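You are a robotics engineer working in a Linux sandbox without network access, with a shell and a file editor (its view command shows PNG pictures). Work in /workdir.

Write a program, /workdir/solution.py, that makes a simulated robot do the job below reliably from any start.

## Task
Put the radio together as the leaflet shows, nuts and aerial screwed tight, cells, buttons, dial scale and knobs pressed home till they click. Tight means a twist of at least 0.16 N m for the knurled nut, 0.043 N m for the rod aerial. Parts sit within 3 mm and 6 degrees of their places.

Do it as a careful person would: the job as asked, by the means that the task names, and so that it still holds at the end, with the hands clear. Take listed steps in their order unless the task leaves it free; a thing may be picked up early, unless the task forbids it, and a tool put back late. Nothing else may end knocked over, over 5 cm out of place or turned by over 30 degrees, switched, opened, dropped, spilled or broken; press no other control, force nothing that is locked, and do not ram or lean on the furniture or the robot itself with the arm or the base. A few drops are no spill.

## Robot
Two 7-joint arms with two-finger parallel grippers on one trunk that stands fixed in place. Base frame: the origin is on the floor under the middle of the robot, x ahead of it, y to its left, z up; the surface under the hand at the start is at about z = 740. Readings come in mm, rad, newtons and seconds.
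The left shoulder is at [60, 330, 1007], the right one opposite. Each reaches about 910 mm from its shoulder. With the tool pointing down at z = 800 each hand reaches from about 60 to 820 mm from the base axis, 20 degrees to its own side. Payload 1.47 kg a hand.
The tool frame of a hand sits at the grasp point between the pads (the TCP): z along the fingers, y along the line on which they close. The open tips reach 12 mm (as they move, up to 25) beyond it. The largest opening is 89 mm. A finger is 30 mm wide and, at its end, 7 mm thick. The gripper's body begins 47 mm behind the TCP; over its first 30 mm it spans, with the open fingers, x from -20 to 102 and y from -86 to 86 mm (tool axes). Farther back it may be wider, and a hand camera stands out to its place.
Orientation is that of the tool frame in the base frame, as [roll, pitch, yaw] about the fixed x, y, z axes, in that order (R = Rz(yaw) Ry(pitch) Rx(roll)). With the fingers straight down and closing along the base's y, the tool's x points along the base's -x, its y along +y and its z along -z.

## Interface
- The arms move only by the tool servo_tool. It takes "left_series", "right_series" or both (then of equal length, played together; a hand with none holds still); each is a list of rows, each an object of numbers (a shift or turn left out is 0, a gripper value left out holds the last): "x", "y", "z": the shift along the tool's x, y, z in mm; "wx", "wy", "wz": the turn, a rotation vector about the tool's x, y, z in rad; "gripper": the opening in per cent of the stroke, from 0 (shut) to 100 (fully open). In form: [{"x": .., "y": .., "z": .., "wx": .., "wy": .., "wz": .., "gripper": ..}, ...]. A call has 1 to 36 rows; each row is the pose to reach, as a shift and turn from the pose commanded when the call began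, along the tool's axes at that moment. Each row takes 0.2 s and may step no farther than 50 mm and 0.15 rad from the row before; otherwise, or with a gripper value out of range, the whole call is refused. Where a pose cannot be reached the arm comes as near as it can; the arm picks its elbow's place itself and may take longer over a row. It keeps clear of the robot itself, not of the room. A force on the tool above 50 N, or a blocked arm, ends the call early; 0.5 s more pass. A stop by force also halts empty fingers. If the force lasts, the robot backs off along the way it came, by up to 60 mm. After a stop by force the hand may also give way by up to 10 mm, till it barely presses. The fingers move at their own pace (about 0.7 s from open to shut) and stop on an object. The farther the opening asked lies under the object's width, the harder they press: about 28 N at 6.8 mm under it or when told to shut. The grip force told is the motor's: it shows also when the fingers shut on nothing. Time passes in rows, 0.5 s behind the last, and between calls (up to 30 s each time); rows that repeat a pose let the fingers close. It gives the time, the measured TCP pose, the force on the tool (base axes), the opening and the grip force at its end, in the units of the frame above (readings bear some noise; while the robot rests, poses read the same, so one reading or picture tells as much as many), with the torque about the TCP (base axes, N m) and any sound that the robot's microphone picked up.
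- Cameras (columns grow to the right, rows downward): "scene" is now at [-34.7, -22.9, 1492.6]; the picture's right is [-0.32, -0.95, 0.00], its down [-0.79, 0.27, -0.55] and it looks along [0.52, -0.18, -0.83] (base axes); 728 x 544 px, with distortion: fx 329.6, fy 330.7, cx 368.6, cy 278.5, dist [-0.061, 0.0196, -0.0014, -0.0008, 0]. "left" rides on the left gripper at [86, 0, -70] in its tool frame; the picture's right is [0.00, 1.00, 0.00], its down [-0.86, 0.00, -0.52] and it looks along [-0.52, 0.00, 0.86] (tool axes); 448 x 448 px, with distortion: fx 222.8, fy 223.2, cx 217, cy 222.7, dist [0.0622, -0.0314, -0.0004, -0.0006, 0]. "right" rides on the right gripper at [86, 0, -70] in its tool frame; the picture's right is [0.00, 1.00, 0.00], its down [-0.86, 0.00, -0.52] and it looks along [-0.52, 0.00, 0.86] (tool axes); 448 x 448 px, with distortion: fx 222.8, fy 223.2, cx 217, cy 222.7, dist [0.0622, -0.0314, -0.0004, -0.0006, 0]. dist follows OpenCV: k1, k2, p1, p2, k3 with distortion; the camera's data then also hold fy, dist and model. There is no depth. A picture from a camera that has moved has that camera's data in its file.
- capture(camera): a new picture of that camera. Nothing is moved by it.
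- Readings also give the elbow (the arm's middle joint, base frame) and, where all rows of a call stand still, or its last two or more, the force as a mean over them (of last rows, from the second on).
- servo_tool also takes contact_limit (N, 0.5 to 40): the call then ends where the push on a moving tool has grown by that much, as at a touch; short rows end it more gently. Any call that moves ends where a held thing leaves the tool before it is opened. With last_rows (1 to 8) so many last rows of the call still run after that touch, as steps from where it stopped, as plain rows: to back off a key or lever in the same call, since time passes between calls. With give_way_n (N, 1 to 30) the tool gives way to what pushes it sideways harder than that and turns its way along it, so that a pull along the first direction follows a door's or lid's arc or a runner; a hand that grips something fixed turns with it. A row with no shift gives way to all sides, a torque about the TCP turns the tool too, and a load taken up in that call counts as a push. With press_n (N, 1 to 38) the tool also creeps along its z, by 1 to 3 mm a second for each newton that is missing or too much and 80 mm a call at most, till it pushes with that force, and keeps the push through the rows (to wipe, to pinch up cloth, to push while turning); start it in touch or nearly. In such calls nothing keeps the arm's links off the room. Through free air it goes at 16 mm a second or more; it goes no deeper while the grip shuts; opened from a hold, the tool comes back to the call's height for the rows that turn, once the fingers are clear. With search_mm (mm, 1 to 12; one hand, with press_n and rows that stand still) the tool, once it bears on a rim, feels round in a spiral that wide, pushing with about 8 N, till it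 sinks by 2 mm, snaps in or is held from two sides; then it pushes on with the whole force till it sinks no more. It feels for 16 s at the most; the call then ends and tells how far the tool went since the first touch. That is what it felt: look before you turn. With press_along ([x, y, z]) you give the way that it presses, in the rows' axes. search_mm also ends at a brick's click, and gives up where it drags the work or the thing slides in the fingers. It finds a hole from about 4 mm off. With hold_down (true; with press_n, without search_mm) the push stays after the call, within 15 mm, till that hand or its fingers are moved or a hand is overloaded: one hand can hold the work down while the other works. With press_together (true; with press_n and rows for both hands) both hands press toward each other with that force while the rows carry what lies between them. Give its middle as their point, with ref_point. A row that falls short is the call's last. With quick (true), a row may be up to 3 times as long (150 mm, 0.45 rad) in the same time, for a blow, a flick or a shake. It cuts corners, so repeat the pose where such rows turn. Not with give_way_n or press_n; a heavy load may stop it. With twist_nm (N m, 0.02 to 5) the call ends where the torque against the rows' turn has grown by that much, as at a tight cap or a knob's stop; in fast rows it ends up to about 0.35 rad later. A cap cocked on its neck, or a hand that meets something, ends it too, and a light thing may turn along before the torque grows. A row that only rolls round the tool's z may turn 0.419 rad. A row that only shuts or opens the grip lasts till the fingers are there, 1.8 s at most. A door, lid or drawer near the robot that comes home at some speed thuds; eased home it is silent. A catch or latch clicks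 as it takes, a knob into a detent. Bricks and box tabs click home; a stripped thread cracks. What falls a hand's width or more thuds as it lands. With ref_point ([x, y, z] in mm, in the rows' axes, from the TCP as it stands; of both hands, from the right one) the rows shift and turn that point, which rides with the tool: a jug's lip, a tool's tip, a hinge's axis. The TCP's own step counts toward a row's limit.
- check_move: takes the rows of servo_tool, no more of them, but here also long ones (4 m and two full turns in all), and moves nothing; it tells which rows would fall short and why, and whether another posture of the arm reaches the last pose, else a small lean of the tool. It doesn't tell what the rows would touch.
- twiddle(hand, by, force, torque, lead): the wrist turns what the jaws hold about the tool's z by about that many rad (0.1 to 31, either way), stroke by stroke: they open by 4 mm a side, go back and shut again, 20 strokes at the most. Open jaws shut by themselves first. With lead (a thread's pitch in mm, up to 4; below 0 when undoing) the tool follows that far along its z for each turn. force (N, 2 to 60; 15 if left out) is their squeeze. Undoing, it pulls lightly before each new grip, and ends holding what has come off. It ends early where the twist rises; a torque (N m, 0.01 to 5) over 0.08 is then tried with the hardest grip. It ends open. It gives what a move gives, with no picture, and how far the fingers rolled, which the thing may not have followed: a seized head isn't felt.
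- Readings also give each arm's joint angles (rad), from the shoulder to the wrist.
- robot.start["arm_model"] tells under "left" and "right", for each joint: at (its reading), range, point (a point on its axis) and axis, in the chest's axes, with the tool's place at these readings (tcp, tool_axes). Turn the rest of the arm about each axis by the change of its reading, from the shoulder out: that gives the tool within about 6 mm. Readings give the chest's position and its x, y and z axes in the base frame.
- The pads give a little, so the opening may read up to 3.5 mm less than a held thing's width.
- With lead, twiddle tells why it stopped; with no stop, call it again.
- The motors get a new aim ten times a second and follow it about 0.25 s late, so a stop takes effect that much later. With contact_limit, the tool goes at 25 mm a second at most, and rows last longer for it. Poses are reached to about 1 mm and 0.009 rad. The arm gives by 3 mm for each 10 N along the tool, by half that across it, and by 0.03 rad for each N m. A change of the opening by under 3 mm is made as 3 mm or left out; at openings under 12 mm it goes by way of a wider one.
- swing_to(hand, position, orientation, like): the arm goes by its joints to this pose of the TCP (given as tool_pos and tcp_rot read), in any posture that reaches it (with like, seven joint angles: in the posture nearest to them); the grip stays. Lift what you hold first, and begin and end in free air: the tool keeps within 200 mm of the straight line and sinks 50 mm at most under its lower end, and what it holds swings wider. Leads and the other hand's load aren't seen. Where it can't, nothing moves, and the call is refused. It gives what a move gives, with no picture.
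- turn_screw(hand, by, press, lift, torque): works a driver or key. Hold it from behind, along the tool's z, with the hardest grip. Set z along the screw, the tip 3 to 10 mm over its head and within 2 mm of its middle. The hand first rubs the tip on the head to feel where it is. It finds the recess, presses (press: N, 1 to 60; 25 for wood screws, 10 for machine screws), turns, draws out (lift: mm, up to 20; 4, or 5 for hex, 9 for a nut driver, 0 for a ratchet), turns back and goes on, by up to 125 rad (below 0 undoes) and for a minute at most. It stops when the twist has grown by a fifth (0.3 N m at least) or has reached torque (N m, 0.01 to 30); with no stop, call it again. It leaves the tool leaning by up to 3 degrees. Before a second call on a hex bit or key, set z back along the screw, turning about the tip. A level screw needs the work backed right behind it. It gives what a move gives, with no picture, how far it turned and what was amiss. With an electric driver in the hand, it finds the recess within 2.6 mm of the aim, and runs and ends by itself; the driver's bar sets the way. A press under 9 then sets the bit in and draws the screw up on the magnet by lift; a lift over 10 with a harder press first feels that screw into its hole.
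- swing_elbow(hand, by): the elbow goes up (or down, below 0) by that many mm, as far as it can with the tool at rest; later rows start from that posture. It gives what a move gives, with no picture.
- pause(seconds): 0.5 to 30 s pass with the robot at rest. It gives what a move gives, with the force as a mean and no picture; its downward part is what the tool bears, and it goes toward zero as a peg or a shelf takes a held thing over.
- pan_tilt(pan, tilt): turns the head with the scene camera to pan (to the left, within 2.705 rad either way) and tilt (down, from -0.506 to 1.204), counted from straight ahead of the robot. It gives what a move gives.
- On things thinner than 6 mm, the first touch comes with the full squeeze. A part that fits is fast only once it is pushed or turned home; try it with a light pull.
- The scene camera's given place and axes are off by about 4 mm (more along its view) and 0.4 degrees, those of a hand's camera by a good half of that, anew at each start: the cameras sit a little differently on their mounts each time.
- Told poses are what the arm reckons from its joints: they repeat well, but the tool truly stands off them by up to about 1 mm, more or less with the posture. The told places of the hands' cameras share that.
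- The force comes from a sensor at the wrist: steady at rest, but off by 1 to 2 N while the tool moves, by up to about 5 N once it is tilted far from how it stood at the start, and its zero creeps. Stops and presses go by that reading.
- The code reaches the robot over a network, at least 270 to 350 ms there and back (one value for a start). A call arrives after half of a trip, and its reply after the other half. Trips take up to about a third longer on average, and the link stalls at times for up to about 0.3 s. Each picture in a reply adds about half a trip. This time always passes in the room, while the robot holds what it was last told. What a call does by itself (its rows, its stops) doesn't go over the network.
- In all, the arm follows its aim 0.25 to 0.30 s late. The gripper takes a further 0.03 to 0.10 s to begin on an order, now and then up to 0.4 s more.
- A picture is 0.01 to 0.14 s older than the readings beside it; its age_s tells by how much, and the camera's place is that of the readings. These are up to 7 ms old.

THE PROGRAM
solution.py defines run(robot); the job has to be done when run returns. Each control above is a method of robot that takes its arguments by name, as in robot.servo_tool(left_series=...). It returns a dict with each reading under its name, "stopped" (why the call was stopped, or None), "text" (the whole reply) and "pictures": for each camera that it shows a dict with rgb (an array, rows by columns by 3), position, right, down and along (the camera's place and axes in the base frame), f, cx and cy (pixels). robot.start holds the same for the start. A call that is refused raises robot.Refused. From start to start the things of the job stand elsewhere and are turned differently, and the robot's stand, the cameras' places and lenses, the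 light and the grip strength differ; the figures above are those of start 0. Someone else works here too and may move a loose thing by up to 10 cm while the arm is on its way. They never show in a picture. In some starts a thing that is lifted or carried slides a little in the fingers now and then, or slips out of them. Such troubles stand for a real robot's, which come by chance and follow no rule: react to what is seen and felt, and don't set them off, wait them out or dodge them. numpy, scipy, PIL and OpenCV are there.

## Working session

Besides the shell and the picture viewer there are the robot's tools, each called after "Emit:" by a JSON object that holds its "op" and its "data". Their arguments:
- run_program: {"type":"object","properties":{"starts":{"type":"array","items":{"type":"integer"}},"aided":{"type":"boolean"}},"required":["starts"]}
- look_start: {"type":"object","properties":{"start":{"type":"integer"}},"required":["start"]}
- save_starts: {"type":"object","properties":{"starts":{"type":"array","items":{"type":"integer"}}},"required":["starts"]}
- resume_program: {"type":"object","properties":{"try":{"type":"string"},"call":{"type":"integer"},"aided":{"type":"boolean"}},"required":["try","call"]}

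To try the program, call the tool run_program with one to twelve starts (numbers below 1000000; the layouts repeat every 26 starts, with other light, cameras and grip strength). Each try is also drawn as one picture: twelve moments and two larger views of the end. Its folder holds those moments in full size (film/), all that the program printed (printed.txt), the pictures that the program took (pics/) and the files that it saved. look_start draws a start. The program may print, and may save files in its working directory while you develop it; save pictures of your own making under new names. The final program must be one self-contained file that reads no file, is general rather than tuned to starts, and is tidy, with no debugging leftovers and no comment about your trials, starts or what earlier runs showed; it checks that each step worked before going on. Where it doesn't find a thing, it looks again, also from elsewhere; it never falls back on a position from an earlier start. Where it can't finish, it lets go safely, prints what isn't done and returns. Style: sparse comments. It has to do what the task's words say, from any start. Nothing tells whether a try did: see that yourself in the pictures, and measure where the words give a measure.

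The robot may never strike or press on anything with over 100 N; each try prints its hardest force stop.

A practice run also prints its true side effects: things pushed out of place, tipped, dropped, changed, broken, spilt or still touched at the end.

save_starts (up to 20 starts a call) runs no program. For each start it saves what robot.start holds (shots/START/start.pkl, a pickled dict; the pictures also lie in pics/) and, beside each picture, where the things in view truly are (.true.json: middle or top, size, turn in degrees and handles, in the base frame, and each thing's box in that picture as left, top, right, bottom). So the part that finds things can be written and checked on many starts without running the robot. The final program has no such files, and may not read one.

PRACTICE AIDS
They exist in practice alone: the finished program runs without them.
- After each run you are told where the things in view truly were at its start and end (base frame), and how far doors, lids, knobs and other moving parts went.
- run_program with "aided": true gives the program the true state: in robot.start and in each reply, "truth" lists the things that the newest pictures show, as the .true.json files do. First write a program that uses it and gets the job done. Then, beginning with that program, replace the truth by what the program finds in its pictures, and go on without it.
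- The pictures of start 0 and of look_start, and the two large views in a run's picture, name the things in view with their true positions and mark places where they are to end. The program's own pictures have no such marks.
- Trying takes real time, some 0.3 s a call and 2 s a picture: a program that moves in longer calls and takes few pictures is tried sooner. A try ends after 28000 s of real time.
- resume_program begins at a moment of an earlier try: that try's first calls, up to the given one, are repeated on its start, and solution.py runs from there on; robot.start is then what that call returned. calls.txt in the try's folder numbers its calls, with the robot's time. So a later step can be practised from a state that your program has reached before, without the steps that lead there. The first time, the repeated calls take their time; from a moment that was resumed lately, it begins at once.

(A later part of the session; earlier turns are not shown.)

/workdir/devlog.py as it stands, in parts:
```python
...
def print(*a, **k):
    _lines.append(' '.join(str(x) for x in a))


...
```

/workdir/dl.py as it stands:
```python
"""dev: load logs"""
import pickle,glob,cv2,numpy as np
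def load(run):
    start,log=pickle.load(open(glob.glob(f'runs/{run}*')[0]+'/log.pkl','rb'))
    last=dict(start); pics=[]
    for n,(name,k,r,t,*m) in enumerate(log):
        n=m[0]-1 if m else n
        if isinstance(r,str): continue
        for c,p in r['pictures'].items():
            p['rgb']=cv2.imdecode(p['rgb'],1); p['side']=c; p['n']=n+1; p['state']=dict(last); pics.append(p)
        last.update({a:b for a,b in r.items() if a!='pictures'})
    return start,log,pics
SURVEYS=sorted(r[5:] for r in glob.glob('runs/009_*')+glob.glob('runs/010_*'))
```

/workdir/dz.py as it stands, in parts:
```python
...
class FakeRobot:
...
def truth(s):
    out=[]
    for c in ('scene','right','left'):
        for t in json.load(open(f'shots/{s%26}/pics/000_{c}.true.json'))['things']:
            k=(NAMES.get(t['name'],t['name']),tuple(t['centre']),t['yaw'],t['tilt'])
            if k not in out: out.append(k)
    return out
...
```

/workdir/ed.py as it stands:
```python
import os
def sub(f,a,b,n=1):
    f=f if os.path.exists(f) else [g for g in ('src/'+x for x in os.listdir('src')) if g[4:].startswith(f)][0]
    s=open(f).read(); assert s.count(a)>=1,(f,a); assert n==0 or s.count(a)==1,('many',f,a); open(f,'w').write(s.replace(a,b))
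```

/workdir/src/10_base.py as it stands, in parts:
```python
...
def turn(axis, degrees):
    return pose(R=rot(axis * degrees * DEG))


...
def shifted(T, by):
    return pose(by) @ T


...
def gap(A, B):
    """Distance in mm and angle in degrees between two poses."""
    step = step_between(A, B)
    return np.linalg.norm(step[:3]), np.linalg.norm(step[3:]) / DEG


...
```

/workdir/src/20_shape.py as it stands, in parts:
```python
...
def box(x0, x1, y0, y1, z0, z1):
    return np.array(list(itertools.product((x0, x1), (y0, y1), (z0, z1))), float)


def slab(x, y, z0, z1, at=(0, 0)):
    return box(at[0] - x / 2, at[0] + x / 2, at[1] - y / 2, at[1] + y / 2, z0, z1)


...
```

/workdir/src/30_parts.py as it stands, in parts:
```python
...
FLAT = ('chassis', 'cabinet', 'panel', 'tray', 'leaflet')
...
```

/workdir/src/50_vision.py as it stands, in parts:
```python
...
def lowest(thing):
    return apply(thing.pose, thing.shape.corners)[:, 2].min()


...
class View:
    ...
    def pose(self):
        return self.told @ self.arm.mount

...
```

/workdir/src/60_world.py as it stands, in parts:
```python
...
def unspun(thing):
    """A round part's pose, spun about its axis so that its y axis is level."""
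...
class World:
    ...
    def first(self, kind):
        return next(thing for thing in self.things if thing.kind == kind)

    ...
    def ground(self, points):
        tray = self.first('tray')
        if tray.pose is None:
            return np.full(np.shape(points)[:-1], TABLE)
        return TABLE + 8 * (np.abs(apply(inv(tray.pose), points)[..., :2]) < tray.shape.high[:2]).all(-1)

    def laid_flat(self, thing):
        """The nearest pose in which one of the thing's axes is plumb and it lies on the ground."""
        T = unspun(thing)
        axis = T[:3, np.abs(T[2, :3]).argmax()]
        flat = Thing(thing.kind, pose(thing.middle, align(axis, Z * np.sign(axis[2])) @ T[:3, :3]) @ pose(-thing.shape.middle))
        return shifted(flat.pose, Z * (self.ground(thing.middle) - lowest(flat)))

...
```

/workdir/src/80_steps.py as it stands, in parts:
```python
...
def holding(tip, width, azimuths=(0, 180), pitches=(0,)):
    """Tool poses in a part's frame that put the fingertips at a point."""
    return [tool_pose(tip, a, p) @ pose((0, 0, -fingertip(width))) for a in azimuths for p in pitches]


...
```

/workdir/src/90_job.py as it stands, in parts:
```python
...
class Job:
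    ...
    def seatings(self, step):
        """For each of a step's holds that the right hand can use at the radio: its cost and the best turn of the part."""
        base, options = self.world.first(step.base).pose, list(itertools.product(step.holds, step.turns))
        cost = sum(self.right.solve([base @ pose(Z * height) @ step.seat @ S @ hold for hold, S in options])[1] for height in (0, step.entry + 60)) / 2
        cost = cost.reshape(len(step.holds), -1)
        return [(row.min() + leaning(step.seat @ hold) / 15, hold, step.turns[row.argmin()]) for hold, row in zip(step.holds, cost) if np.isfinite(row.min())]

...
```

View /workdir/tmp/a.png

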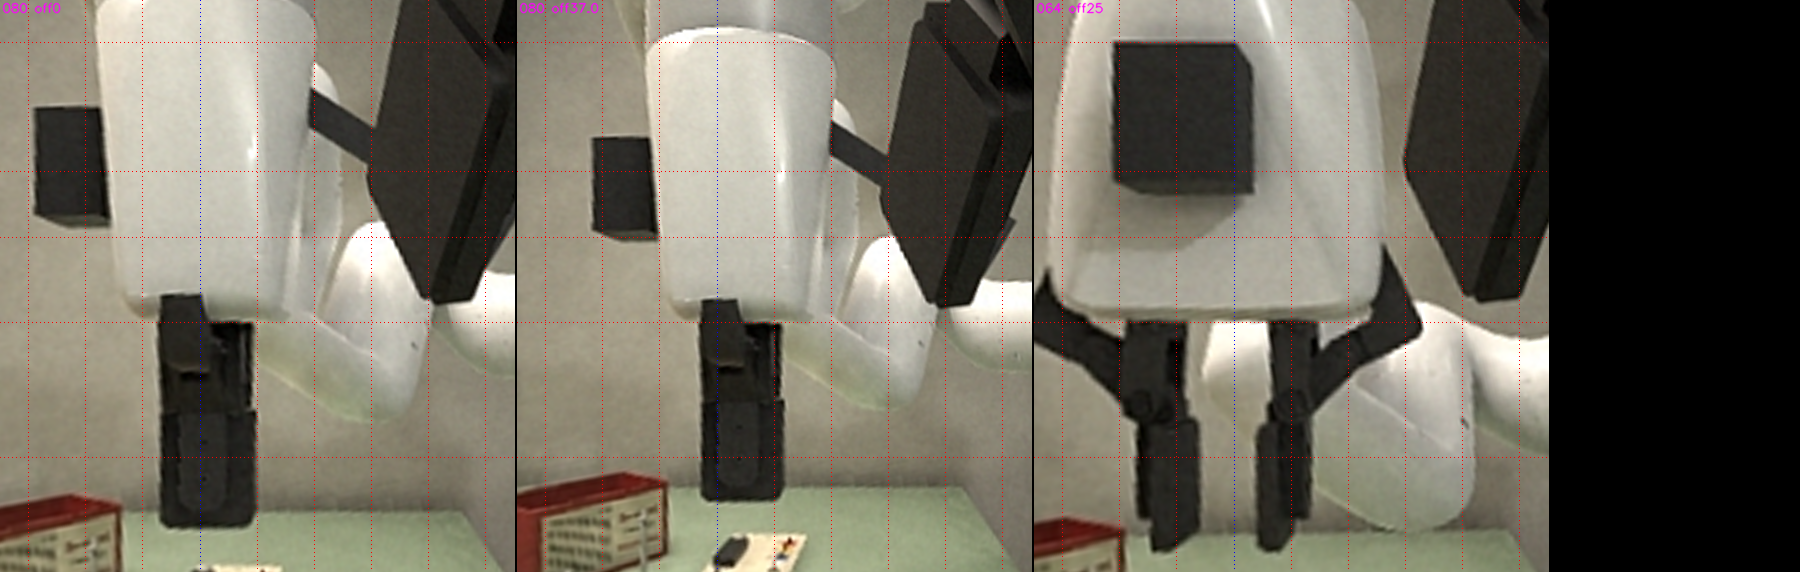

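```bash
cd /workdir && python3 - <<'E'
from ed import sub
sub('30',"slab(40, 104, -77, -47), np.r_[slab(40, 104, -77, -78), slab(75, 106, -95, -145)]","np.r_[box(-20, 29, -52, 52, -47, -77), box(-21, 38, -53, 53, -77, -100)], slab(76, 106, -145, -90)")
sub('80',"holding((-4, 0, 14.5), 13), 4","holding((-4, 0, 14.5), 13, (0,)), 4")
sub('80',"holding((-x / 10, 0, -3), 25.2), 51","holding((-x / 10, 0, -3), 25.2, {-53: (0,), 0: (0, 180), 53: (180,)}[x]), 51")
sub('50',"(5, 5, 0.1, 1e-3, 1e-3, 0.2)","(5, 5, 0.1 if thing.kind in FLAT else 1, 1e-3, 1e-3, 0.2)")
sub('60',"            best = flat if flat.quality > best.quality - 0.04 else best\n","            if flat.quality > best.quality - (0.1 if gap(flat.pose, unspun(best))[1] < 6 else 0.03):\n                best, best.pose = flat, self.laid_flat(flat) if abs(lowest(flat) - self.ground(flat.middle)) < 3 else flat.pose\n")
sub('60',"        return shifted(flat.pose, Z * (self.ground(thing.middle) - lowest(flat)))","        height = lowest(flat) - self.ground(thing.middle)\n        return shifted(flat.pose, -Z * height * (height < 4))")
sub('60',"and it lies on the ground.","and it lies on the ground if it nearly does.")
sub('60',"best, best.pose = flat, self.laid_flat(flat) if abs(lowest(flat) - self.ground(flat.middle)) < 3 else flat.pose","flat.pose, best = self.laid_flat(flat), flat")
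E
cat > t10.py <<'E'
from dz import *
st=pickle.load(open('shots/0/start.pkl','rb'))
for s in range(26):
    job=Job(FakeRobot(st)); c=[k for k in truth(s) if k[0]=='chassis'][0]; B=pose((*c[1][:2],740))@turn(Z,c[2])
    job.world.first('chassis').pose=B; job.world.first('panel').pose=B@pose(Z*88.8)
    out=[min([x[0] for x in job.seatings(step)],default=99) for step in job.steps]
    print(s,c[1][:2],c[2],' '.join(f'{x:.1f}' for x in out))
E
python3 t10.py
```

```text
0 (556.0, -286.0) -90.0 0.0 0.0 0.0 0.0 0.0 0.0 0.0 0.0 0.0 0.0 0.0 0.0 0.0 0.0 0.0 0.0 0.0 0.0 0.0 0.0
1 (440.0, -455.0) -162.0 0.1 0.1 0.1 0.1 0.1 0.1 0.1 0.1 0.0 0.1 0.1 0.0 0.1 0.0 0.0 0.0 0.1 0.0 0.1 0.1
2 (501.0, -410.0) -136.0 0.1 0.0 0.1 0.1 0.1 0.0 0.0 0.0 0.0 0.0 0.0 0.0 0.0 0.0 0.0 0.0 0.0 0.0 0.1 0.0
3 (529.0, -406.0) -86.0 0.0 0.0 0.0 0.0 0.0 0.0 0.0 0.0 0.0 0.0 0.0 0.0 0.0 0.0 0.0 0.0 0.0 0.0 0.0 0.0
4 (552.0, -323.0) -77.0 0.0 0.0 0.0 0.0 0.0 0.0 0.0 0.0 0.0 0.0 0.0 0.0 0.0 0.0 0.0 0.0 0.0 0.0 0.0 0.0
5 (419.0, -288.0) -67.0 0.1 0.1 0.1 0.1 0.1 0.0 0.1 0.1 0.1 0.1 0.1 0.1 0.1 0.1 0.1 0.1 0.1 0.1 0.1 0.0
6 (537.0, -304.0) -84.0 0.0 0.0 0.0 0.0 0.0 0.0 0.0 0.0 0.0 0.0 0.0 0.0 0.0 0.0 0.0 0.0 0.0 0.0 0.0 0.0
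7 (443.0, -304.0) 95.0 0.1 0.0 0.1 0.1 0.2 0.2 0.2 0.1 0.1 0.1 0.1 0.1 0.1 0.1 0.1 0.1 0.0 0.0 0.0 0.1
8 (366.0, -276.0) 145.0 0.2 0.1 0.2 0.1 0.8 0.7 99.0 0.2 0.1 0.1 0.1 0.1 0.2 0.1 0.1 0.2 0.1 0.1 0.1 0.2
9 (439.0, -345.0) -112.0 0.1 0.1 0.1 0.1 0.1 0.0 0.0 0.1 0.1 0.1 0.1 0.0 0.1 0.0 0.0 0.0 0.1 0.1 0.1 0.1
10 (540.0, -282.0) -93.0 0.1 0.0 0.0 0.1 0.0 0.0 0.0 0.0 0.0 0.0 0.0 0.0 0.0 0.0 0.0 0.0 0.0 0.0 0.0 0.0
11 (608.0, -351.0) 66.0 0.0 0.0 0.0 0.0 0.1 0.1 0.1 0.0 0.0 0.0 0.0 0.0 0.0 0.0 0.0 0.0 0.0 0.0 0.0 0.0
12 (538.0, -358.0) -94.0 0.0 0.0 0.0 0.1 0.0 0.0 0.0 0.0 0.0 0.0 0.0 0.0 0.0 0.0 0.0 0.0 0.0 0.0 0.0 0.0
13 (504.0, -333.0) -158.0 0.1 0.0 0.1 0.1 0.1 0.1 0.1 0.0 0.0 0.0 0.0 0.0 0.1 0.0 0.0 0.0 0.0 0.0 0.1 0.0
14 (532.0, -344.0) -97.0 0.1 0.0 0.0 0.1 0.0 0.0 0.0 0.0 0.0 0.0 0.0 0.0 0.0 0.0 0.0 0.0 0.0 0.0 0.0 0.0
15 (424.0, -381.0) -154.0 0.1 0.1 0.1 0.1 0.1 0.1 0.1 0.1 0.1 0.1 0.1 0.0 0.1 0.0 0.1 0.1 0.1 0.1 0.1 0.1
16 (485.0, -373.0) -1.0 0.1 0.1 0.0 0.0 0.2 0.2 0.5 0.0 0.0 0.0 0.0 0.1 0.0 0.1 0.1 0.1 0.1 0.1 0.0 0.0
17 (357.0, -366.0) -8.0 0.6 0.4 0.1 0.1 0.4 0.3 0.3 0.1 0.1 0.1 0.1 0.5 0.1 0.3 0.2 0.2 0.2 0.3 0.1 0.1
18 (590.0, -322.0) -89.0 0.0 0.0 0.0 0.0 0.1 0.1 0.1 0.0 0.0 0.0 0.0 0.0 0.0 0.0 0.0 0.0 0.0 0.0 0.0 0.0
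19 (516.0, -303.0) 83.0 0.1 0.0 0.0 0.0 0.1 0.1 0.2 0.1 0.0 0.0 0.0 0.0 0.0 0.0 0.0 0.0 0.0 0.0 0.0 0.0
20 (439.0, -325.0) 38.0 0.1 0.1 0.1 0.0 0.4 0.3 1.1 0.1 0.1 0.1 0.1 0.1 0.0 0.1 0.1 0.1 0.1 0.1 0.0 0.0
21 (490.0, -260.0) 179.0 0.7 0.0 0.1 0.1 0.9 0.2 0.2 0.0 0.0 0.0 0.0 0.0 0.1 0.0 0.0 0.1 0.0 0.0 0.1 0.1
22 (560.0, -286.0) -92.0 0.0 0.0 0.0 0.0 0.0 0.0 0.0 0.0 0.0 0.0 0.0 0.0 0.0 0.0 0.0 0.0 0.0 0.0 0.0 0.0
23 (548.0, -310.0) -89.0 0.0 0.0 0.0 0.0 0.0 0.0 0.0 0.0 0.0 0.0 0.0 0.0 0.0 0.0 0.0 0.0 0.0 0.0 0.0 0.0
24 (447.0, -328.0) -10.0 0.1 0.1 0.0 0.0 0.2 0.2 0.2 0.1 0.1 0.1 0.1 0.1 0.0 0.1 0.1 0.1 0.1 0.1 0.1 0.0
25 (542.0, -290.0) 98.0 0.0 0.0 0.0 0.0 0.1 0.1 0.1 0.0 0.0 0.0 0.0 0.0 0.0 0.0 0.0 0.0 0.0 0.0 0.0 0.0
```

```bash
cd /workdir && ls && wc -l src/*.py && cat src/10_base.py src/15_colour.py src/20_shape.py
```

```text
ba.py
build.py
cam.py
devlog.py
dl.py
dv.py
dz.py
e1.py
e2.py
e3.py
e4.py
e5.py
e6.py
ed.py
f1.py
f2.py
f3.py
lf.py
mont.py
ortho.py
ov.py
pics
runs
shots
show.sh
solution.py
src
start0
t1.py
t10.py
t2.py
t3.py
t4.py
t5.py
t6.py
t7.py
t8.py
t9.py
tab.py
tmp
xlib.py
   74 src/10_base.py
   15 src/15_colour.py
  110 src/20_shape.py
  129 src/30_parts.py
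  110 src/40_arm.py
  324 src/50_vision.py
   96 src/60_world.py
  164 src/70_hand.py
   98 src/80_steps.py
  345 src/90_job.py
 1465 total
import collections
import functools
import itertools

import cv2
import numpy as np
from scipy.spatial import ConvexHull, cKDTree
from scipy.spatial.transform import Rotation

# Millimetres and radians throughout; a pose is a 4 x 4 matrix.
X, Y, Z = np.eye(3)
DEG = np.pi / 180


def unit(v):
    return v / np.maximum(np.linalg.norm(v, axis=-1, keepdims=True), 1e-12)


def rot(vector):
    return Rotation.from_rotvec(vector).as_matrix()


def rotvec(R):
    return Rotation.from_matrix(R).as_rotvec()


def pose(p=(0, 0, 0), R=np.eye(3)):
    T = np.eye(4)
    T[:3, :3], T[:3, 3] = R, p
    return T


def turn(axis, degrees):
    return pose(R=rot(axis * degrees * DEG))


def inv(T):
    return pose(-T[:3, :3].T @ T[:3, 3], T[:3, :3].T)


def apply(T, points):
    return np.asarray(points, float) @ T[:3, :3].T + T[:3, 3]


def shifted(T, by):
    return pose(by) @ T


def nudged(T, step):
    """T shifted by step[:3] and turned by step[3:] about its own origin, in the outer axes."""
    return pose(T[:3, 3] + step[:3], rot(step[3:]) @ T[:3, :3])


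def step_between(A, B):
    return np.r_[B[:3, 3] - A[:3, 3], rotvec(B[:3, :3] @ A[:3, :3].T)]


def gap(A, B):
    """Distance in mm and angle in degrees between two poses."""
    step = step_between(A, B)
    return np.linalg.norm(step[:3]), np.linalg.norm(step[3:]) / DEG


def align(a, b):
    """The shortest turn that takes direction a to direction b."""
    axis = np.cross(a, b)
    if np.linalg.norm(axis) < 1e-9:
        return np.eye(3) if a @ b > 0 else rot(np.pi * unit(np.cross(a, X if abs(a[0]) < 0.9 else Y)))
    return rot(unit(axis) * np.arctan2(np.linalg.norm(axis), a @ b))


def heading(v):
    return np.arctan2(v[1], v[0]) / DEG

# Colours relative to the table top, as logarithms: brightness, red and blue over green; then their spreads
# in brightness, saturation and hue.
COLOURS = {
    'table': (-0.08, 0, 0, 0.27, 0.035, 0.025), 'wood': (-0.08, 0.3, -0.16, 0.22, 0.05, 0.035), 'paper': (0, 0.13, 0.09, 0.45, 0.07, 0.07),
    'grey': (-0.38, 0.1, 0.15, 0.35, 0.03, 0.03), 'dark': (-1.05, 0.11, 0.13, 0.33, 0.05, 0.06), 'steel': (-0.15, 0.11, 0.11, 0.45, 0.04, 0.05),
    'light': (0.03, 0.1, 0.15, 0.25, 0.03, 0.03), 'iron': (-0.65, 0.09, 0.11, 0.4, 0.05, 0.08), 'red': (-0.47, 1.02, 0.04, 0.3, 0.26, 0.08),
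    'yellow': (-0.1, 0.26, -0.81, 0.4, 0.25, 0.05), 'blue': (-0.43, -0.24, 0.6, 0.28, 0.2, 0.06), 'navy': (-0.76, -0.16, 0.67, 0.28, 0.17, 0.08),
    'brass': (-0.45, 0.29, -0.65, 0.38, 0.14, 0.055), 'copper': (-0.6, 0.64, -0.49, 0.36, 0.2, 0.06), 'cream': (0.22, 0.15, 0.02, 0.2, 0.025, 0.025),
    'ivory': (0.2, 0.16, -0.15, 0.3, 0.06, 0.04), 'maroon': (-1.05, 0.72, -0.02, 0.38, 0.19, 0.07), 'olive': (-0.35, 0.1, -0.05, 0.3, 0.05, 0.04),
    'brown': (-0.47, 0.42, -0.07, 0.2, 0.08, 0.045), 'amber': (-0.65, 0.47, -0.4, 0.33, 0.18, 0.08), 'green': (-0.95, -0.2, -0.3, 0.35, 0.16, 0.18),
    'chrome': (-0.2, 0.15, 0, 0.45, 0.13, 0.07)}
NEUTRAL = np.array([0.1, 0.14])
MATERIALS = [*COLOURS, 'plain', 'rough']



# ---------------------------------------------------------------- shapes

def box(x0, x1, y0, y1, z0, z1):
    return np.array(list(itertools.product((x0, x1), (y0, y1), (z0, z1))), float)


def slab(x, y, z0, z1, at=(0, 0)):
    return box(at[0] - x / 2, at[0] + x / 2, at[1] - y / 2, at[1] + y / 2, z0, z1)


def lathe(*profile, at=(0, 0), sides=32):
    """A convex body of revolution about z from (radius, height) pairs."""
    a = (np.arange(sides) + 0.5) * 2 * np.pi / sides
    return np.concatenate([np.c_[at[0] + r * np.cos(a), at[1] + r * np.sin(a), np.full(sides, z)] for r, z in profile])


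def disc(r, z0, z1, at=(0, 0), sides=32):
    return lathe((r, z0), (r, z1), at=at, sides=sides)


def outline(x, y, r, steps=6):
    corners = ((1, 1), (-1, 1), (-1, -1), (1, -1))
    return np.array([(sx * (x / 2 - r) + r * np.cos(a), sy * (y / 2 - r) + r * np.sin(a))
                     for k, (sx, sy) in enumerate(corners) for a in (k + np.arange(steps + 1) / steps) * np.pi / 2])


def extrude(points, z0, z1):
    return np.concatenate([np.c_[points, np.full(len(points), z)] for z in (z0, z1)])


class Shape:
    """A union of convex solids, each given as (corner points, material), with samples of its edges and faces."""

    def __init__(self, solids, spacing=2.0):
        self.solids = solids
        self.corners = np.concatenate([points for points, _ in solids])
        planes, edges, faces, first = [], [], [], 0
        for points, material in solids:
            hull = ConvexHull(points)
            equations = hull.equations
            planes.append(equations[np.unique(equations.round(4) + 0.0, axis=0, return_index=True)[1]])
            colour = MATERIALS.index(material)
            for i, triangle in enumerate(hull.simplices):
                faces.append((*(triangle + first), *equations[i, :3], colour))
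                for k, j in enumerate(hull.neighbors[i]):
                    if j > i and material != 'rough' and equations[i, :3] @ equations[j, :3] < 0.9999:
                        edges.append((*(np.delete(triangle, k) + first), *equations[i, :3], *equations[j, :3], colour))
            first += len(points)
        self.planes = np.concatenate(planes)
        self.starts = np.cumsum([0] + [len(p) for p in planes[:-1]])
        self._sample_edges(np.reshape(edges, (-1, 9)), spacing)
        self._sample_faces(np.array(faces), spacing)
        self.low, self.high = self.corners.min(0), self.corners.max(0)
        self.middle = (self.low + self.high) / 2
        self.radius = np.linalg.norm(self.corners - self.middle, axis=1).max()

    def _sample_edges(self, edges, spacing):
        ends = edges[:, :2].astype(int)
        length = np.linalg.norm(np.subtract(*self.corners[ends.T]), axis=1)
        count = np.where(length < 0.35, 0, np.maximum(np.round(length / spacing), 1)).astype(int)
        edge = np.repeat(np.arange(len(edges)), count)
        share = (np.arange(len(edge)) - np.repeat(np.cumsum(count) - count, count) + 0.5) / count[edge]
        a, b = self.corners[ends[edge].T]
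        at, n1, n2 = a + (b - a) * share[:, None], edges[edge, 2:5], edges[edge, 5:8]
        crease = (n1 * n2).sum(1) < 0.85
        out = unit(n1 + n2)
        beside = [self.distance(at + 0.12 * unit(n - m * (n * m).sum(1)[:, None]) - 0.03 * m) < 0 for n, m in ((n1, n2), (n2, n1))]
        free = self.distance(at + 0.2 * out) > 0
        keep = (self.distance(at) > -0.02) & ~(crease & free & (beside[0] | beside[1]))
        keep &= free | (self.distance(at + 0.2 * unit(n1 - n2)) > 0.02) | (self.distance(at + 0.2 * unit(n2 - n1)) > 0.02)
        self.edge_ends, self.edge_share = ends[edge][keep], share[keep]
        self.edge, self.along, self.n1, self.n2 = at[keep], unit(b - a)[keep], n1[keep], n2[keep]
        self.crease, self.edge_length = crease[keep], (length / np.maximum(count, 1))[edge][keep]

    def _sample_faces(self, faces, spacing):
        a, b, c = self.corners[faces[:, :3].astype(int).T]
        area = np.cumsum(np.linalg.norm(np.cross(b - a, c - a), axis=1) / 2)
        n = int(area[-1] / spacing ** 2) + 1
        k = np.arange(n) + 0.5
        face = np.searchsorted(area, k / n * area[-1])
        u, v = (k * 0.7548777 % 1)[:, None], (k * 0.5698403 % 1)[:, None]
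        u, v = np.where(u + v > 1, 1 - u, u), np.where(u + v > 1, 1 - v, v)
        at, normal = a[face] + u * (b - a)[face] + v * (c - a)[face], faces[face, 3:6]
        keep = np.flatnonzero(self.distance(at + 0.03 * normal) > 0)
        keep = keep[np.argsort(keep * 0.618034 % 1)]
        self.face, self.normal, self.material = at[keep], normal[keep], faces[face[keep], 6].astype(int)
        self.area = area[-1] * len(keep) / n

    def distance(self, points):
        """A lower bound of each point's distance from the shape; below zero inside it."""
        heights = np.asarray(points, np.float32) @ self.planes[:, :3].T.astype(np.float32) + self.planes[:, 3].astype(np.float32)
        return np.maximum.reduceat(heights, self.starts, axis=1).min(1)

    def hides(self, points, eye):
        """Which points are hidden from the eye by this shape."""
        normals, offsets = self.planes[:, :3].T.astype(np.float32), self.planes[:, 3].astype(np.float32) + 0.12
        here = points.astype(np.float32) @ normals + offsets
        slope = eye.astype(np.float32) @ normals + offsets - here
        t = -here / np.where(np.abs(slope) < 1e-6, 1e-6, slope)
        enter = np.maximum.reduceat(np.where(slope <= -1e-6, t, 0), self.starts, axis=1)
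        leave = np.minimum.reduceat(np.where(slope > -1e-6, t, 1), self.starts, axis=1)
        return (np.maximum(enter, 0) < np.minimum(leave, 1)).any(1)

    def edges_seen(self, eye):
        to_eye = unit(eye - self.edge)
        f1, f2 = (to_eye * self.n1).sum(1), (to_eye * self.n2).sum(1)
        seen = np.flatnonzero((f1 * f2 < 0) | self.crease & (np.maximum(f1, f2) > 0))
        return seen[~self.hides(self.edge[seen], eye)]
```

```bash
cd /workdir && cat src/30_parts.py src/40_arm.py
```

```text
# ---------------------------------------------------------------- the kit
# A part's frame has x along its length, y toward the radio's back and z up as it rests on the table.

TABLE = 740.0
SIDES = (-1, 1)
CELL_XS, STUD_XS, STEM_XS = (-53, 0, 53), (-75, 75), (-54, -28, -2)


def on_table(points, margin=0):
    x, y = points[..., 0], points[..., 1]
    return (x > 200 + margin) & (x < 1003 - margin) & (y > -932 + margin) & (y < 355 - margin)


def moved(T, solids):
    return [(apply(T, points), material) for points, material in solids]


def frame(x, y, wall, z0, z1, at):
    return [slab(wall, y, z0, z1, (at[0] + s * (x - wall) / 2, at[1])) for s in SIDES] + \
           [slab(x - 2 * wall, wall, z0, z1, (at[0], at[1] + s * (y - wall) / 2)) for s in SIDES]


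def chassis_solids():
    grey = [np.r_[extrude(outline(169, 83, 6), 6, 9.5), extrude(outline(166, 80, 4.5), 9.5, 11)], *frame(28, 17, 1.6, 11, 15, (-42, 1))]
    marks = []
    for s in SIDES:
        grey += [slab(2.3, 16, 11, 36.5, (s * 79.5, 25)), slab(2.2, 16, 11, 51.6, (s * 26.5, 25))]
        grey += [slab(2.2, 2.6, 51.6, 63.5, (s * 26.5, 25 + t * 6.7)) for t in SIDES]
        for x, y, reach, depth, slot, top in ((-38, -34, 32, 9.7, 3.3, 42), (40, -28, 31, 8.3, 2.1, 37.5), (38, -3, 25, 8.3, 2.1, 37.5)):
            grey += [slab(6, (depth - slot) / 2, 11, top, (x + s * (reach - 3), y + t * (depth + slot) / 4)) for t in SIDES]
            grey.append(slab(2.5, slot, 11, top, (x + s * (reach - 1.25), y)))
    for x in CELL_XS:
        grey += [slab(6.7, 1.8, 11, 23.5, (x + s * 17.5, 25 + t * 14.2)) for s in SIDES for t in SIDES]
        marks += frame(34.4, 13.8, 1.9, 11, 11.15, (x - 0.8, 24.9))
    return [(extrude(outline(178, 92, 10), 0, 6), 'grey'), *((solid, 'grey') for solid in grey), *((mark, 'plain') for mark in marks),
            *((lathe((2.9, 11), (2.9, 111.5), (1.9, 113), at=(x, 0), sides=16), 'steel') for x in STUD_XS)]


def cabinet_solids():
    outer, inner = outline(178, 92, 10), outline(170.6, 84.6, 6.3)
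    return [*((extrude(np.array([outer[k - 1], outer[k], inner[k], inner[k - 1]]), 0, 88), 'maroon') for k in range(len(outer))),
            (box(-76, 76, -46.3, -46, 7.5, 80.5), 'olive')]


def panel_solids():
    solids = [(extrude(outline(178, 92, 10), 5.2, 9.2), 'cream'), (slab(160, 74, 0, 5.2), 'rough'), (slab(73.3, 23.3, 9.2, 20, (0, -28)), 'dark'),
              (disc(6.6, 9.2, 10, (44, 29)), 'steel'), (lathe((2, 9.2), (2, 17.5), (1, 19), at=(44, 29), sides=16), 'steel')]
    for x, colour in zip(STEM_XS, ('red', 'yellow', 'blue')):
        solids += [(slab(20, 16, 9.2, 9.35, (x, 29)), colour), (lathe((2.2, 9.2), (2.2, 15), (1.2, 16.5), at=(x, 29), sides=16), 'dark')]
    for s in SIDES:
        solids += [(disc(3.2, 9.2, 9.35, (s * 75, 0), 16), 'plain'), (disc(5.6, 9.2, 9.8, (s * 60, -28)), 'steel'),
                   (lathe((3, 9.2), (3, 18.5), (2, 20), at=(s * 60, -28), sides=16), 'steel')]
    return solids


def handle_solids():
    solids = [(slab(73.5, 15.6, 31, 37), 'brown')]
    for s in SIDES:
        solids += [(slab(38.4, 16, 0, 3.7, (s * 66.8, 0)), 'steel'), (disc(3.2, 3.7, 3.85, (s * 75, 0), 16), 'plain'),
                   (np.array([(s * x, y, z) for x, z in ((47.6, 0), (49.6, 3.7), (35.5, 32), (33, 32)) for y in (-8, 8)]), 'steel')]
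    return solids


def board_solids(width, height, parts_top, colour):
    return [(slab(width, 1.6, 0, height), colour), (box(6 - width / 2, width / 2 - 6, -9, -0.8, 15, parts_top), 'rough')]


def tray_solids():
    rough = [slab(18, 4, 8, 13, (x, y)) for x in (-102, -19, 64) for y in (8, 35.5)] + [slab(22, 3, 8, 11, (-93, y)) for y in (-27, -47)]
    rough += [slab(8, 11, 8, 40, (x, 85)) for x in (-130, -72)] + [slab(48, 10, 8, 22, (-14, 87)), slab(60, 10, 8, 22, (62, 87))]
    return [(slab(289, 235, 0.5, 8), 'wood'), *((solid, 'rough') for solid in rough)]


def button_solids(colour):
    return [(lathe((8, 0), (8, 12), (7.2, 12.8)), colour)]


LYING = turn(Y, 90)
SOLIDS = {
    'chassis': chassis_solids(), 'cabinet': cabinet_solids(), 'panel': panel_solids(), 'handle': handle_solids(), 'tray': tray_solids(),
    'leaflet': moved(turn(X, -29), [(box(-210, 210, 0, 1.5, 1, 300), 'paper')]),
    'transformer': [(slab(24, 13, 0, 22), 'iron'), (slab(12.7, 13.4, 6, 18), 'yellow')],
    'speaker': [(disc(13.1, 13, 21), 'dark'), (slab(58, 58, 0, 3), 'steel'), (lathe((22, 3), (13, 13)), 'steel')],
    'amplifier': board_solids(44, 70, 50, 'amber'), 'tuner': board_solids(56, 60, 40, 'green'),
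    'cell': moved(LYING, [(disc(12.55, -24.5, 11), 'navy'), (disc(12.7, 11, 22.5), 'red'), (disc(3.6, 22.5, 24.5, sides=16), 'steel')]),
    'rod': moved(LYING, [(disc(6.4, -23, 23, sides=24), 'copper'), (disc(5, -50, 50, sides=24), 'dark')]),
    'nut': [(disc(5.3, 0, 4, sides=16), 'brass'), (disc(11, 4, 13), 'brass'), (disc(3.2, 13, 13.15, sides=16), 'plain')],
    'red button': button_solids('red'), 'yellow button': button_solids('yellow'), 'blue button': button_solids('blue'),
    'dial scale': [(slab(68, 18, 0, 3.6), 'ivory'), (slab(68, 1, 3.6, 3.75), 'plain'), (box(6.1, 7.2, -7.5, 7.5, 3.6, 3.9), 'red')],
    'volume knob': [(lathe((10.8, 0), (10.8, 14), (9.3, 15.5)), 'dark')],
    'tuning knob': [(lathe((14, 0), (14, 14), (12.5, 15.5)), 'light')],
    'aerial': [(lathe((4.2, 102), (4.2, 107), (3.2, 109), sides=16), 'dark'),
               *((disc(r, z0, z1, sides=16), 'chrome') for r, z0, z1 in ((6.5, 0, 10), (4.5, 10, 96), (3, 96, 102)))]}


COVERS = {'tray': SOLIDS['tray'][-4:], 'leaflet': moved(turn(X, -29), [(box(x, x + 45, 0, 1, z, z + 40), 'paper') for x in range(-225, 225, 45) for z in range(-12, 300, 40)])}
HOMES = {'amplifier': pose((-14, 87, 8)), 'tuner': pose((62, 87, 8)), 'aerial': pose((122, 88, 8)), 'dial scale': pose((14, -36, 16))}
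HEADINGS = {'tray': (-135, -45), 'leaflet': (-125, -55)}
FLAT = ('chassis', 'cabinet', 'panel', 'tray', 'leaflet')
CAPS = ('red button', 'yellow button', 'blue button', 'volume knob', 'tuning knob')
ROUND, ROLLERS, TWO_WAY = (*CAPS, 'nut', 'aerial'), ('cell', 'rod'), ('chassis', 'cabinet', 'dial scale')
RESTS = {kind: [np.eye(4), np.eye(4), LYING] for kind in ROUND}


@functools.lru_cache(None)
def shape_of(kind):
    size = np.ptp(np.concatenate([points for points, _ in SOLIDS[kind]]), axis=0).max()
    return Shape(SOLIDS[kind], max(1.2, size / 60))


def fingertip(opening):
    """How far the fingers reach beyond the tool's point."""
    return np.sqrt(55 ** 2 - (opening / 2 - 9) ** 2) - 30.04


@functools.lru_cache(None)
def fingers(opening):
    pad, tip, knuckle = opening / 2, fingertip(opening), 50 + 0.41 * opening
    profiles = ((15.2, ((pad, tip), (pad + 7, tip), (pad + 7, tip - 12), (pad, tip - 12))),
                (15.6, ((pad, tip - 11), (pad + 12, tip - 11), (pad + 14, tip - 44), (pad, tip - 44))),
                (12, ((pad, tip - 42), (pad + 14, tip - 42), (pad + 26, tip - 52), (knuckle, -47), (knuckle, -77), (20, -77), (min(pad, 20), -47))))
    return Shape([(np.array([(x, s * y, z) for y, z in profile for x in (-half, half)]), 'rough') for s in SIDES for half, profile in profiles], 3.0)


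WRIST = Shape([(solid, 'rough') for solid in (
    np.r_[box(-20, 29, -52, 52, -47, -77), box(-21, 38, -53, 53, -77, -100)], slab(76, 106, -145, -90), disc(45, -260, -145, sides=16), box(-58, -33, -18, 18, -120, -80),
    np.array([(x, y, z) for x, z in ((102, -77), (84, -62), (72, -72), (38, -115), (38, -128), (92, -90)) for y in (-20, 20)]))], 7.0)


# ---------------------------------------------------------------- arms

DOWN = np.diag([1.0, -1, -1])
MOUNT = pose((86, 0, -70), np.array([[0, -0.8558, -0.5173], [1, 0, 0], [0, -0.5173, 0.8558]]))
STROKE = 88.8
ROW_KEYS = ('x', 'y', 'z', 'wx', 'wy', 'wz')


class Trouble(Exception):
    """A step did not work out and has to be looked at again."""


def tool_pose(p, azimuth=0, pitch=0):
    """Fingers down, the camera toward the azimuth, and the fingers pitched that way."""
    return pose(p) @ turn(Z, azimuth) @ turn(Y, -pitch) @ pose(R=DOWN)


def between(A, B, step=10.0, angle=0.1):
    """The poses of a straight move, without the first."""
    move = step_between(A, B)
    n = max(1, int(np.ceil(max(np.linalg.norm(move[:3]) / step, np.linalg.norm(move[3:]) / angle))))
    return [nudged(A, move * (i + 1) / n) for i in range(n)]


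class Arm:
    def __init__(self, robot, side):
        self.robot, self.side = robot, side
        start = robot.start
        model, chest = start['arm_model'][side], pose(start['chest position'], np.transpose(start['chest axes']))
        self.axes, self.points = unit(np.array(model['axis']) @ chest[:3, :3].T), apply(chest, model['point'])
        self.at, self.limits = np.array(model['at']), np.transpose(model['range'])
        self.tool_at = chest @ pose(model['tcp'], rot(rotvec(np.transpose(model['tool_axes']))))
        self.shoulder = self.points[0]
        self.mount, self.cast, self.eyes = np.eye(4), None, []
        self.read(start)
        self.aim = self.tool

    def read(self, reply):
        self.joints = np.array(reply[self.side + '_joint angles'])
        self.tool = pose(reply[self.side + '_tool_pos'], Rotation.from_euler('xyz', reply[self.side + '_tcp_rot']).as_matrix())
        self.force, self.width = np.array(reply[self.side + '_force']), reply[self.side + '_gripper_width']
        self.squeeze = reply[self.side + '_grasp_force']
        return reply

    def forward(self, joints):
        """Tool poses, joint axes and points on them, for rows of joint angles."""
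        R, p, axes, points = np.tile(np.eye(3), (len(joints), 1, 1)), np.zeros((len(joints), 3)), [], []
        for axis, point, angle in zip(self.axes, self.points, (joints - self.at).T):
            axes.append(R @ axis)
            points.append(R @ point + p)
            R = R @ rot(angle[:, None] * axis)
            p = points[-1] - R @ point
        moved = np.tile(np.eye(4), (len(joints), 1, 1))
        moved[:, :3, :3], moved[:, :3, 3] = R, p
        return moved @ self.tool_at, np.stack(axes, 1), np.stack(points, 1)

    def solve(self, targets, near=None):
        """Elbow-up joint angles for tool poses, and how strained each posture is (inf: out of reach)."""
        targets = np.reshape(targets, (-1, 4, 4))
        rest, pull = np.array([0, 0.3, 0, 1.8, 0, 1.0, 0]), np.array([0.05, 0.3, 1, 0.3, 1, 0.3, 0.1]) ** 2
        low, high = self.limits[0] + 0.3, self.limits[1] - 0.3
        low[3] = 0.65
        q = np.tile(rest if near is None else near, (len(targets), 1))
        if near is None:
            wrist = targets[:, :3, 3] - 247 * targets[:, :3, 2] - self.shoulder
            q[:, 0] = np.arctan2(wrist[:, 1], wrist[:, 0]) * np.sign(self.axes[0, 2])
            tool, axes, _ = self.forward(q)
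            a, b = tool[:, :3, 0], targets[:, :3, 0] + targets[:, :3, 2] * (targets[:, 2, 0] / (1 - targets[:, 2, 2] + 1e-6))[:, None]
            q[:, 6] = np.arctan2((np.cross(a, b) * axes[:, 6]).sum(1), (a * b).sum(1))
        for _ in range(30):
            tool, axes, points = self.forward(q)
            miss = np.c_[targets[:, :3, 3] - tool[:, :3, 3], 200 * rotvec(targets[:, :3, :3] @ tool[:, :3, :3].transpose(0, 2, 1))]
            Jt = np.concatenate([np.cross(axes, tool[:, None, :3, 3] - points), 200 * axes], 2)
            over = q - np.clip(q, low, high)
            stiffness = pull + 100 * (over != 0) + 2 + 0.3 * (miss ** 2).sum(1, keepdims=True)
            H = Jt @ Jt.transpose(0, 2, 1) + stiffness[:, None] * np.eye(7)
            step = np.linalg.solve(H, Jt @ miss[..., None] - (pull * (q - rest) + 100 * over)[..., None])[..., 0]
            q = q + step / np.maximum(np.abs(step).max(1, keepdims=True) / 0.35, 1)
        strain = (pull * (q - rest) ** 2).sum(1) + 30 * (over ** 2).sum(1)
        return q, np.where((np.linalg.norm(miss, axis=1) < 1.5) & (np.abs(over).max(1) < 0.17), strain, np.inf)

    def call(self, name, **arguments):
        """A call after which the commanded pose is only known from the reading."""
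        reply = self.read(getattr(self.robot, name)(**arguments))
        self.aim = self.tool
        return reply

    def servo(self, poses, opening=None, **options):
        """Plays tool poses as rows and returns the last reply."""
        for first in range(0, len(poses), 36):
            chunk, back = poses[first:first + 36], inv(self.aim)
            rows = [dict(zip(ROW_KEYS, step_between(np.eye(4), back @ T).tolist())) for T in chunk]
            if opening is not None:
                rows[0]['gripper'] = float(np.clip(100 * opening / STROKE, 0, 100))
            reply = self.call('servo_tool', **{self.side + '_series': rows}, **options)
            if reply['stopped']:
                break
            if 'press_n' not in options and gap(self.tool, chunk[-1])[0] < 2.5:
                self.aim = chunk[-1]
        return reply

    def swing(self, target, like):
        try:
            reply = self.call('swing_to', hand=self.side, position=target[:3, 3].tolist(), like=like.tolist(),
                              orientation=Rotation.from_matrix(target[:3, :3]).as_euler('xyz').tolist())
        except self.robot.Refused as refusal:
            raise Trouble(f'the {self.side} arm cannot swing there: {refusal}')
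        if gap(self.tool, target)[0] < 2.5:
            self.aim = target
        return reply
```

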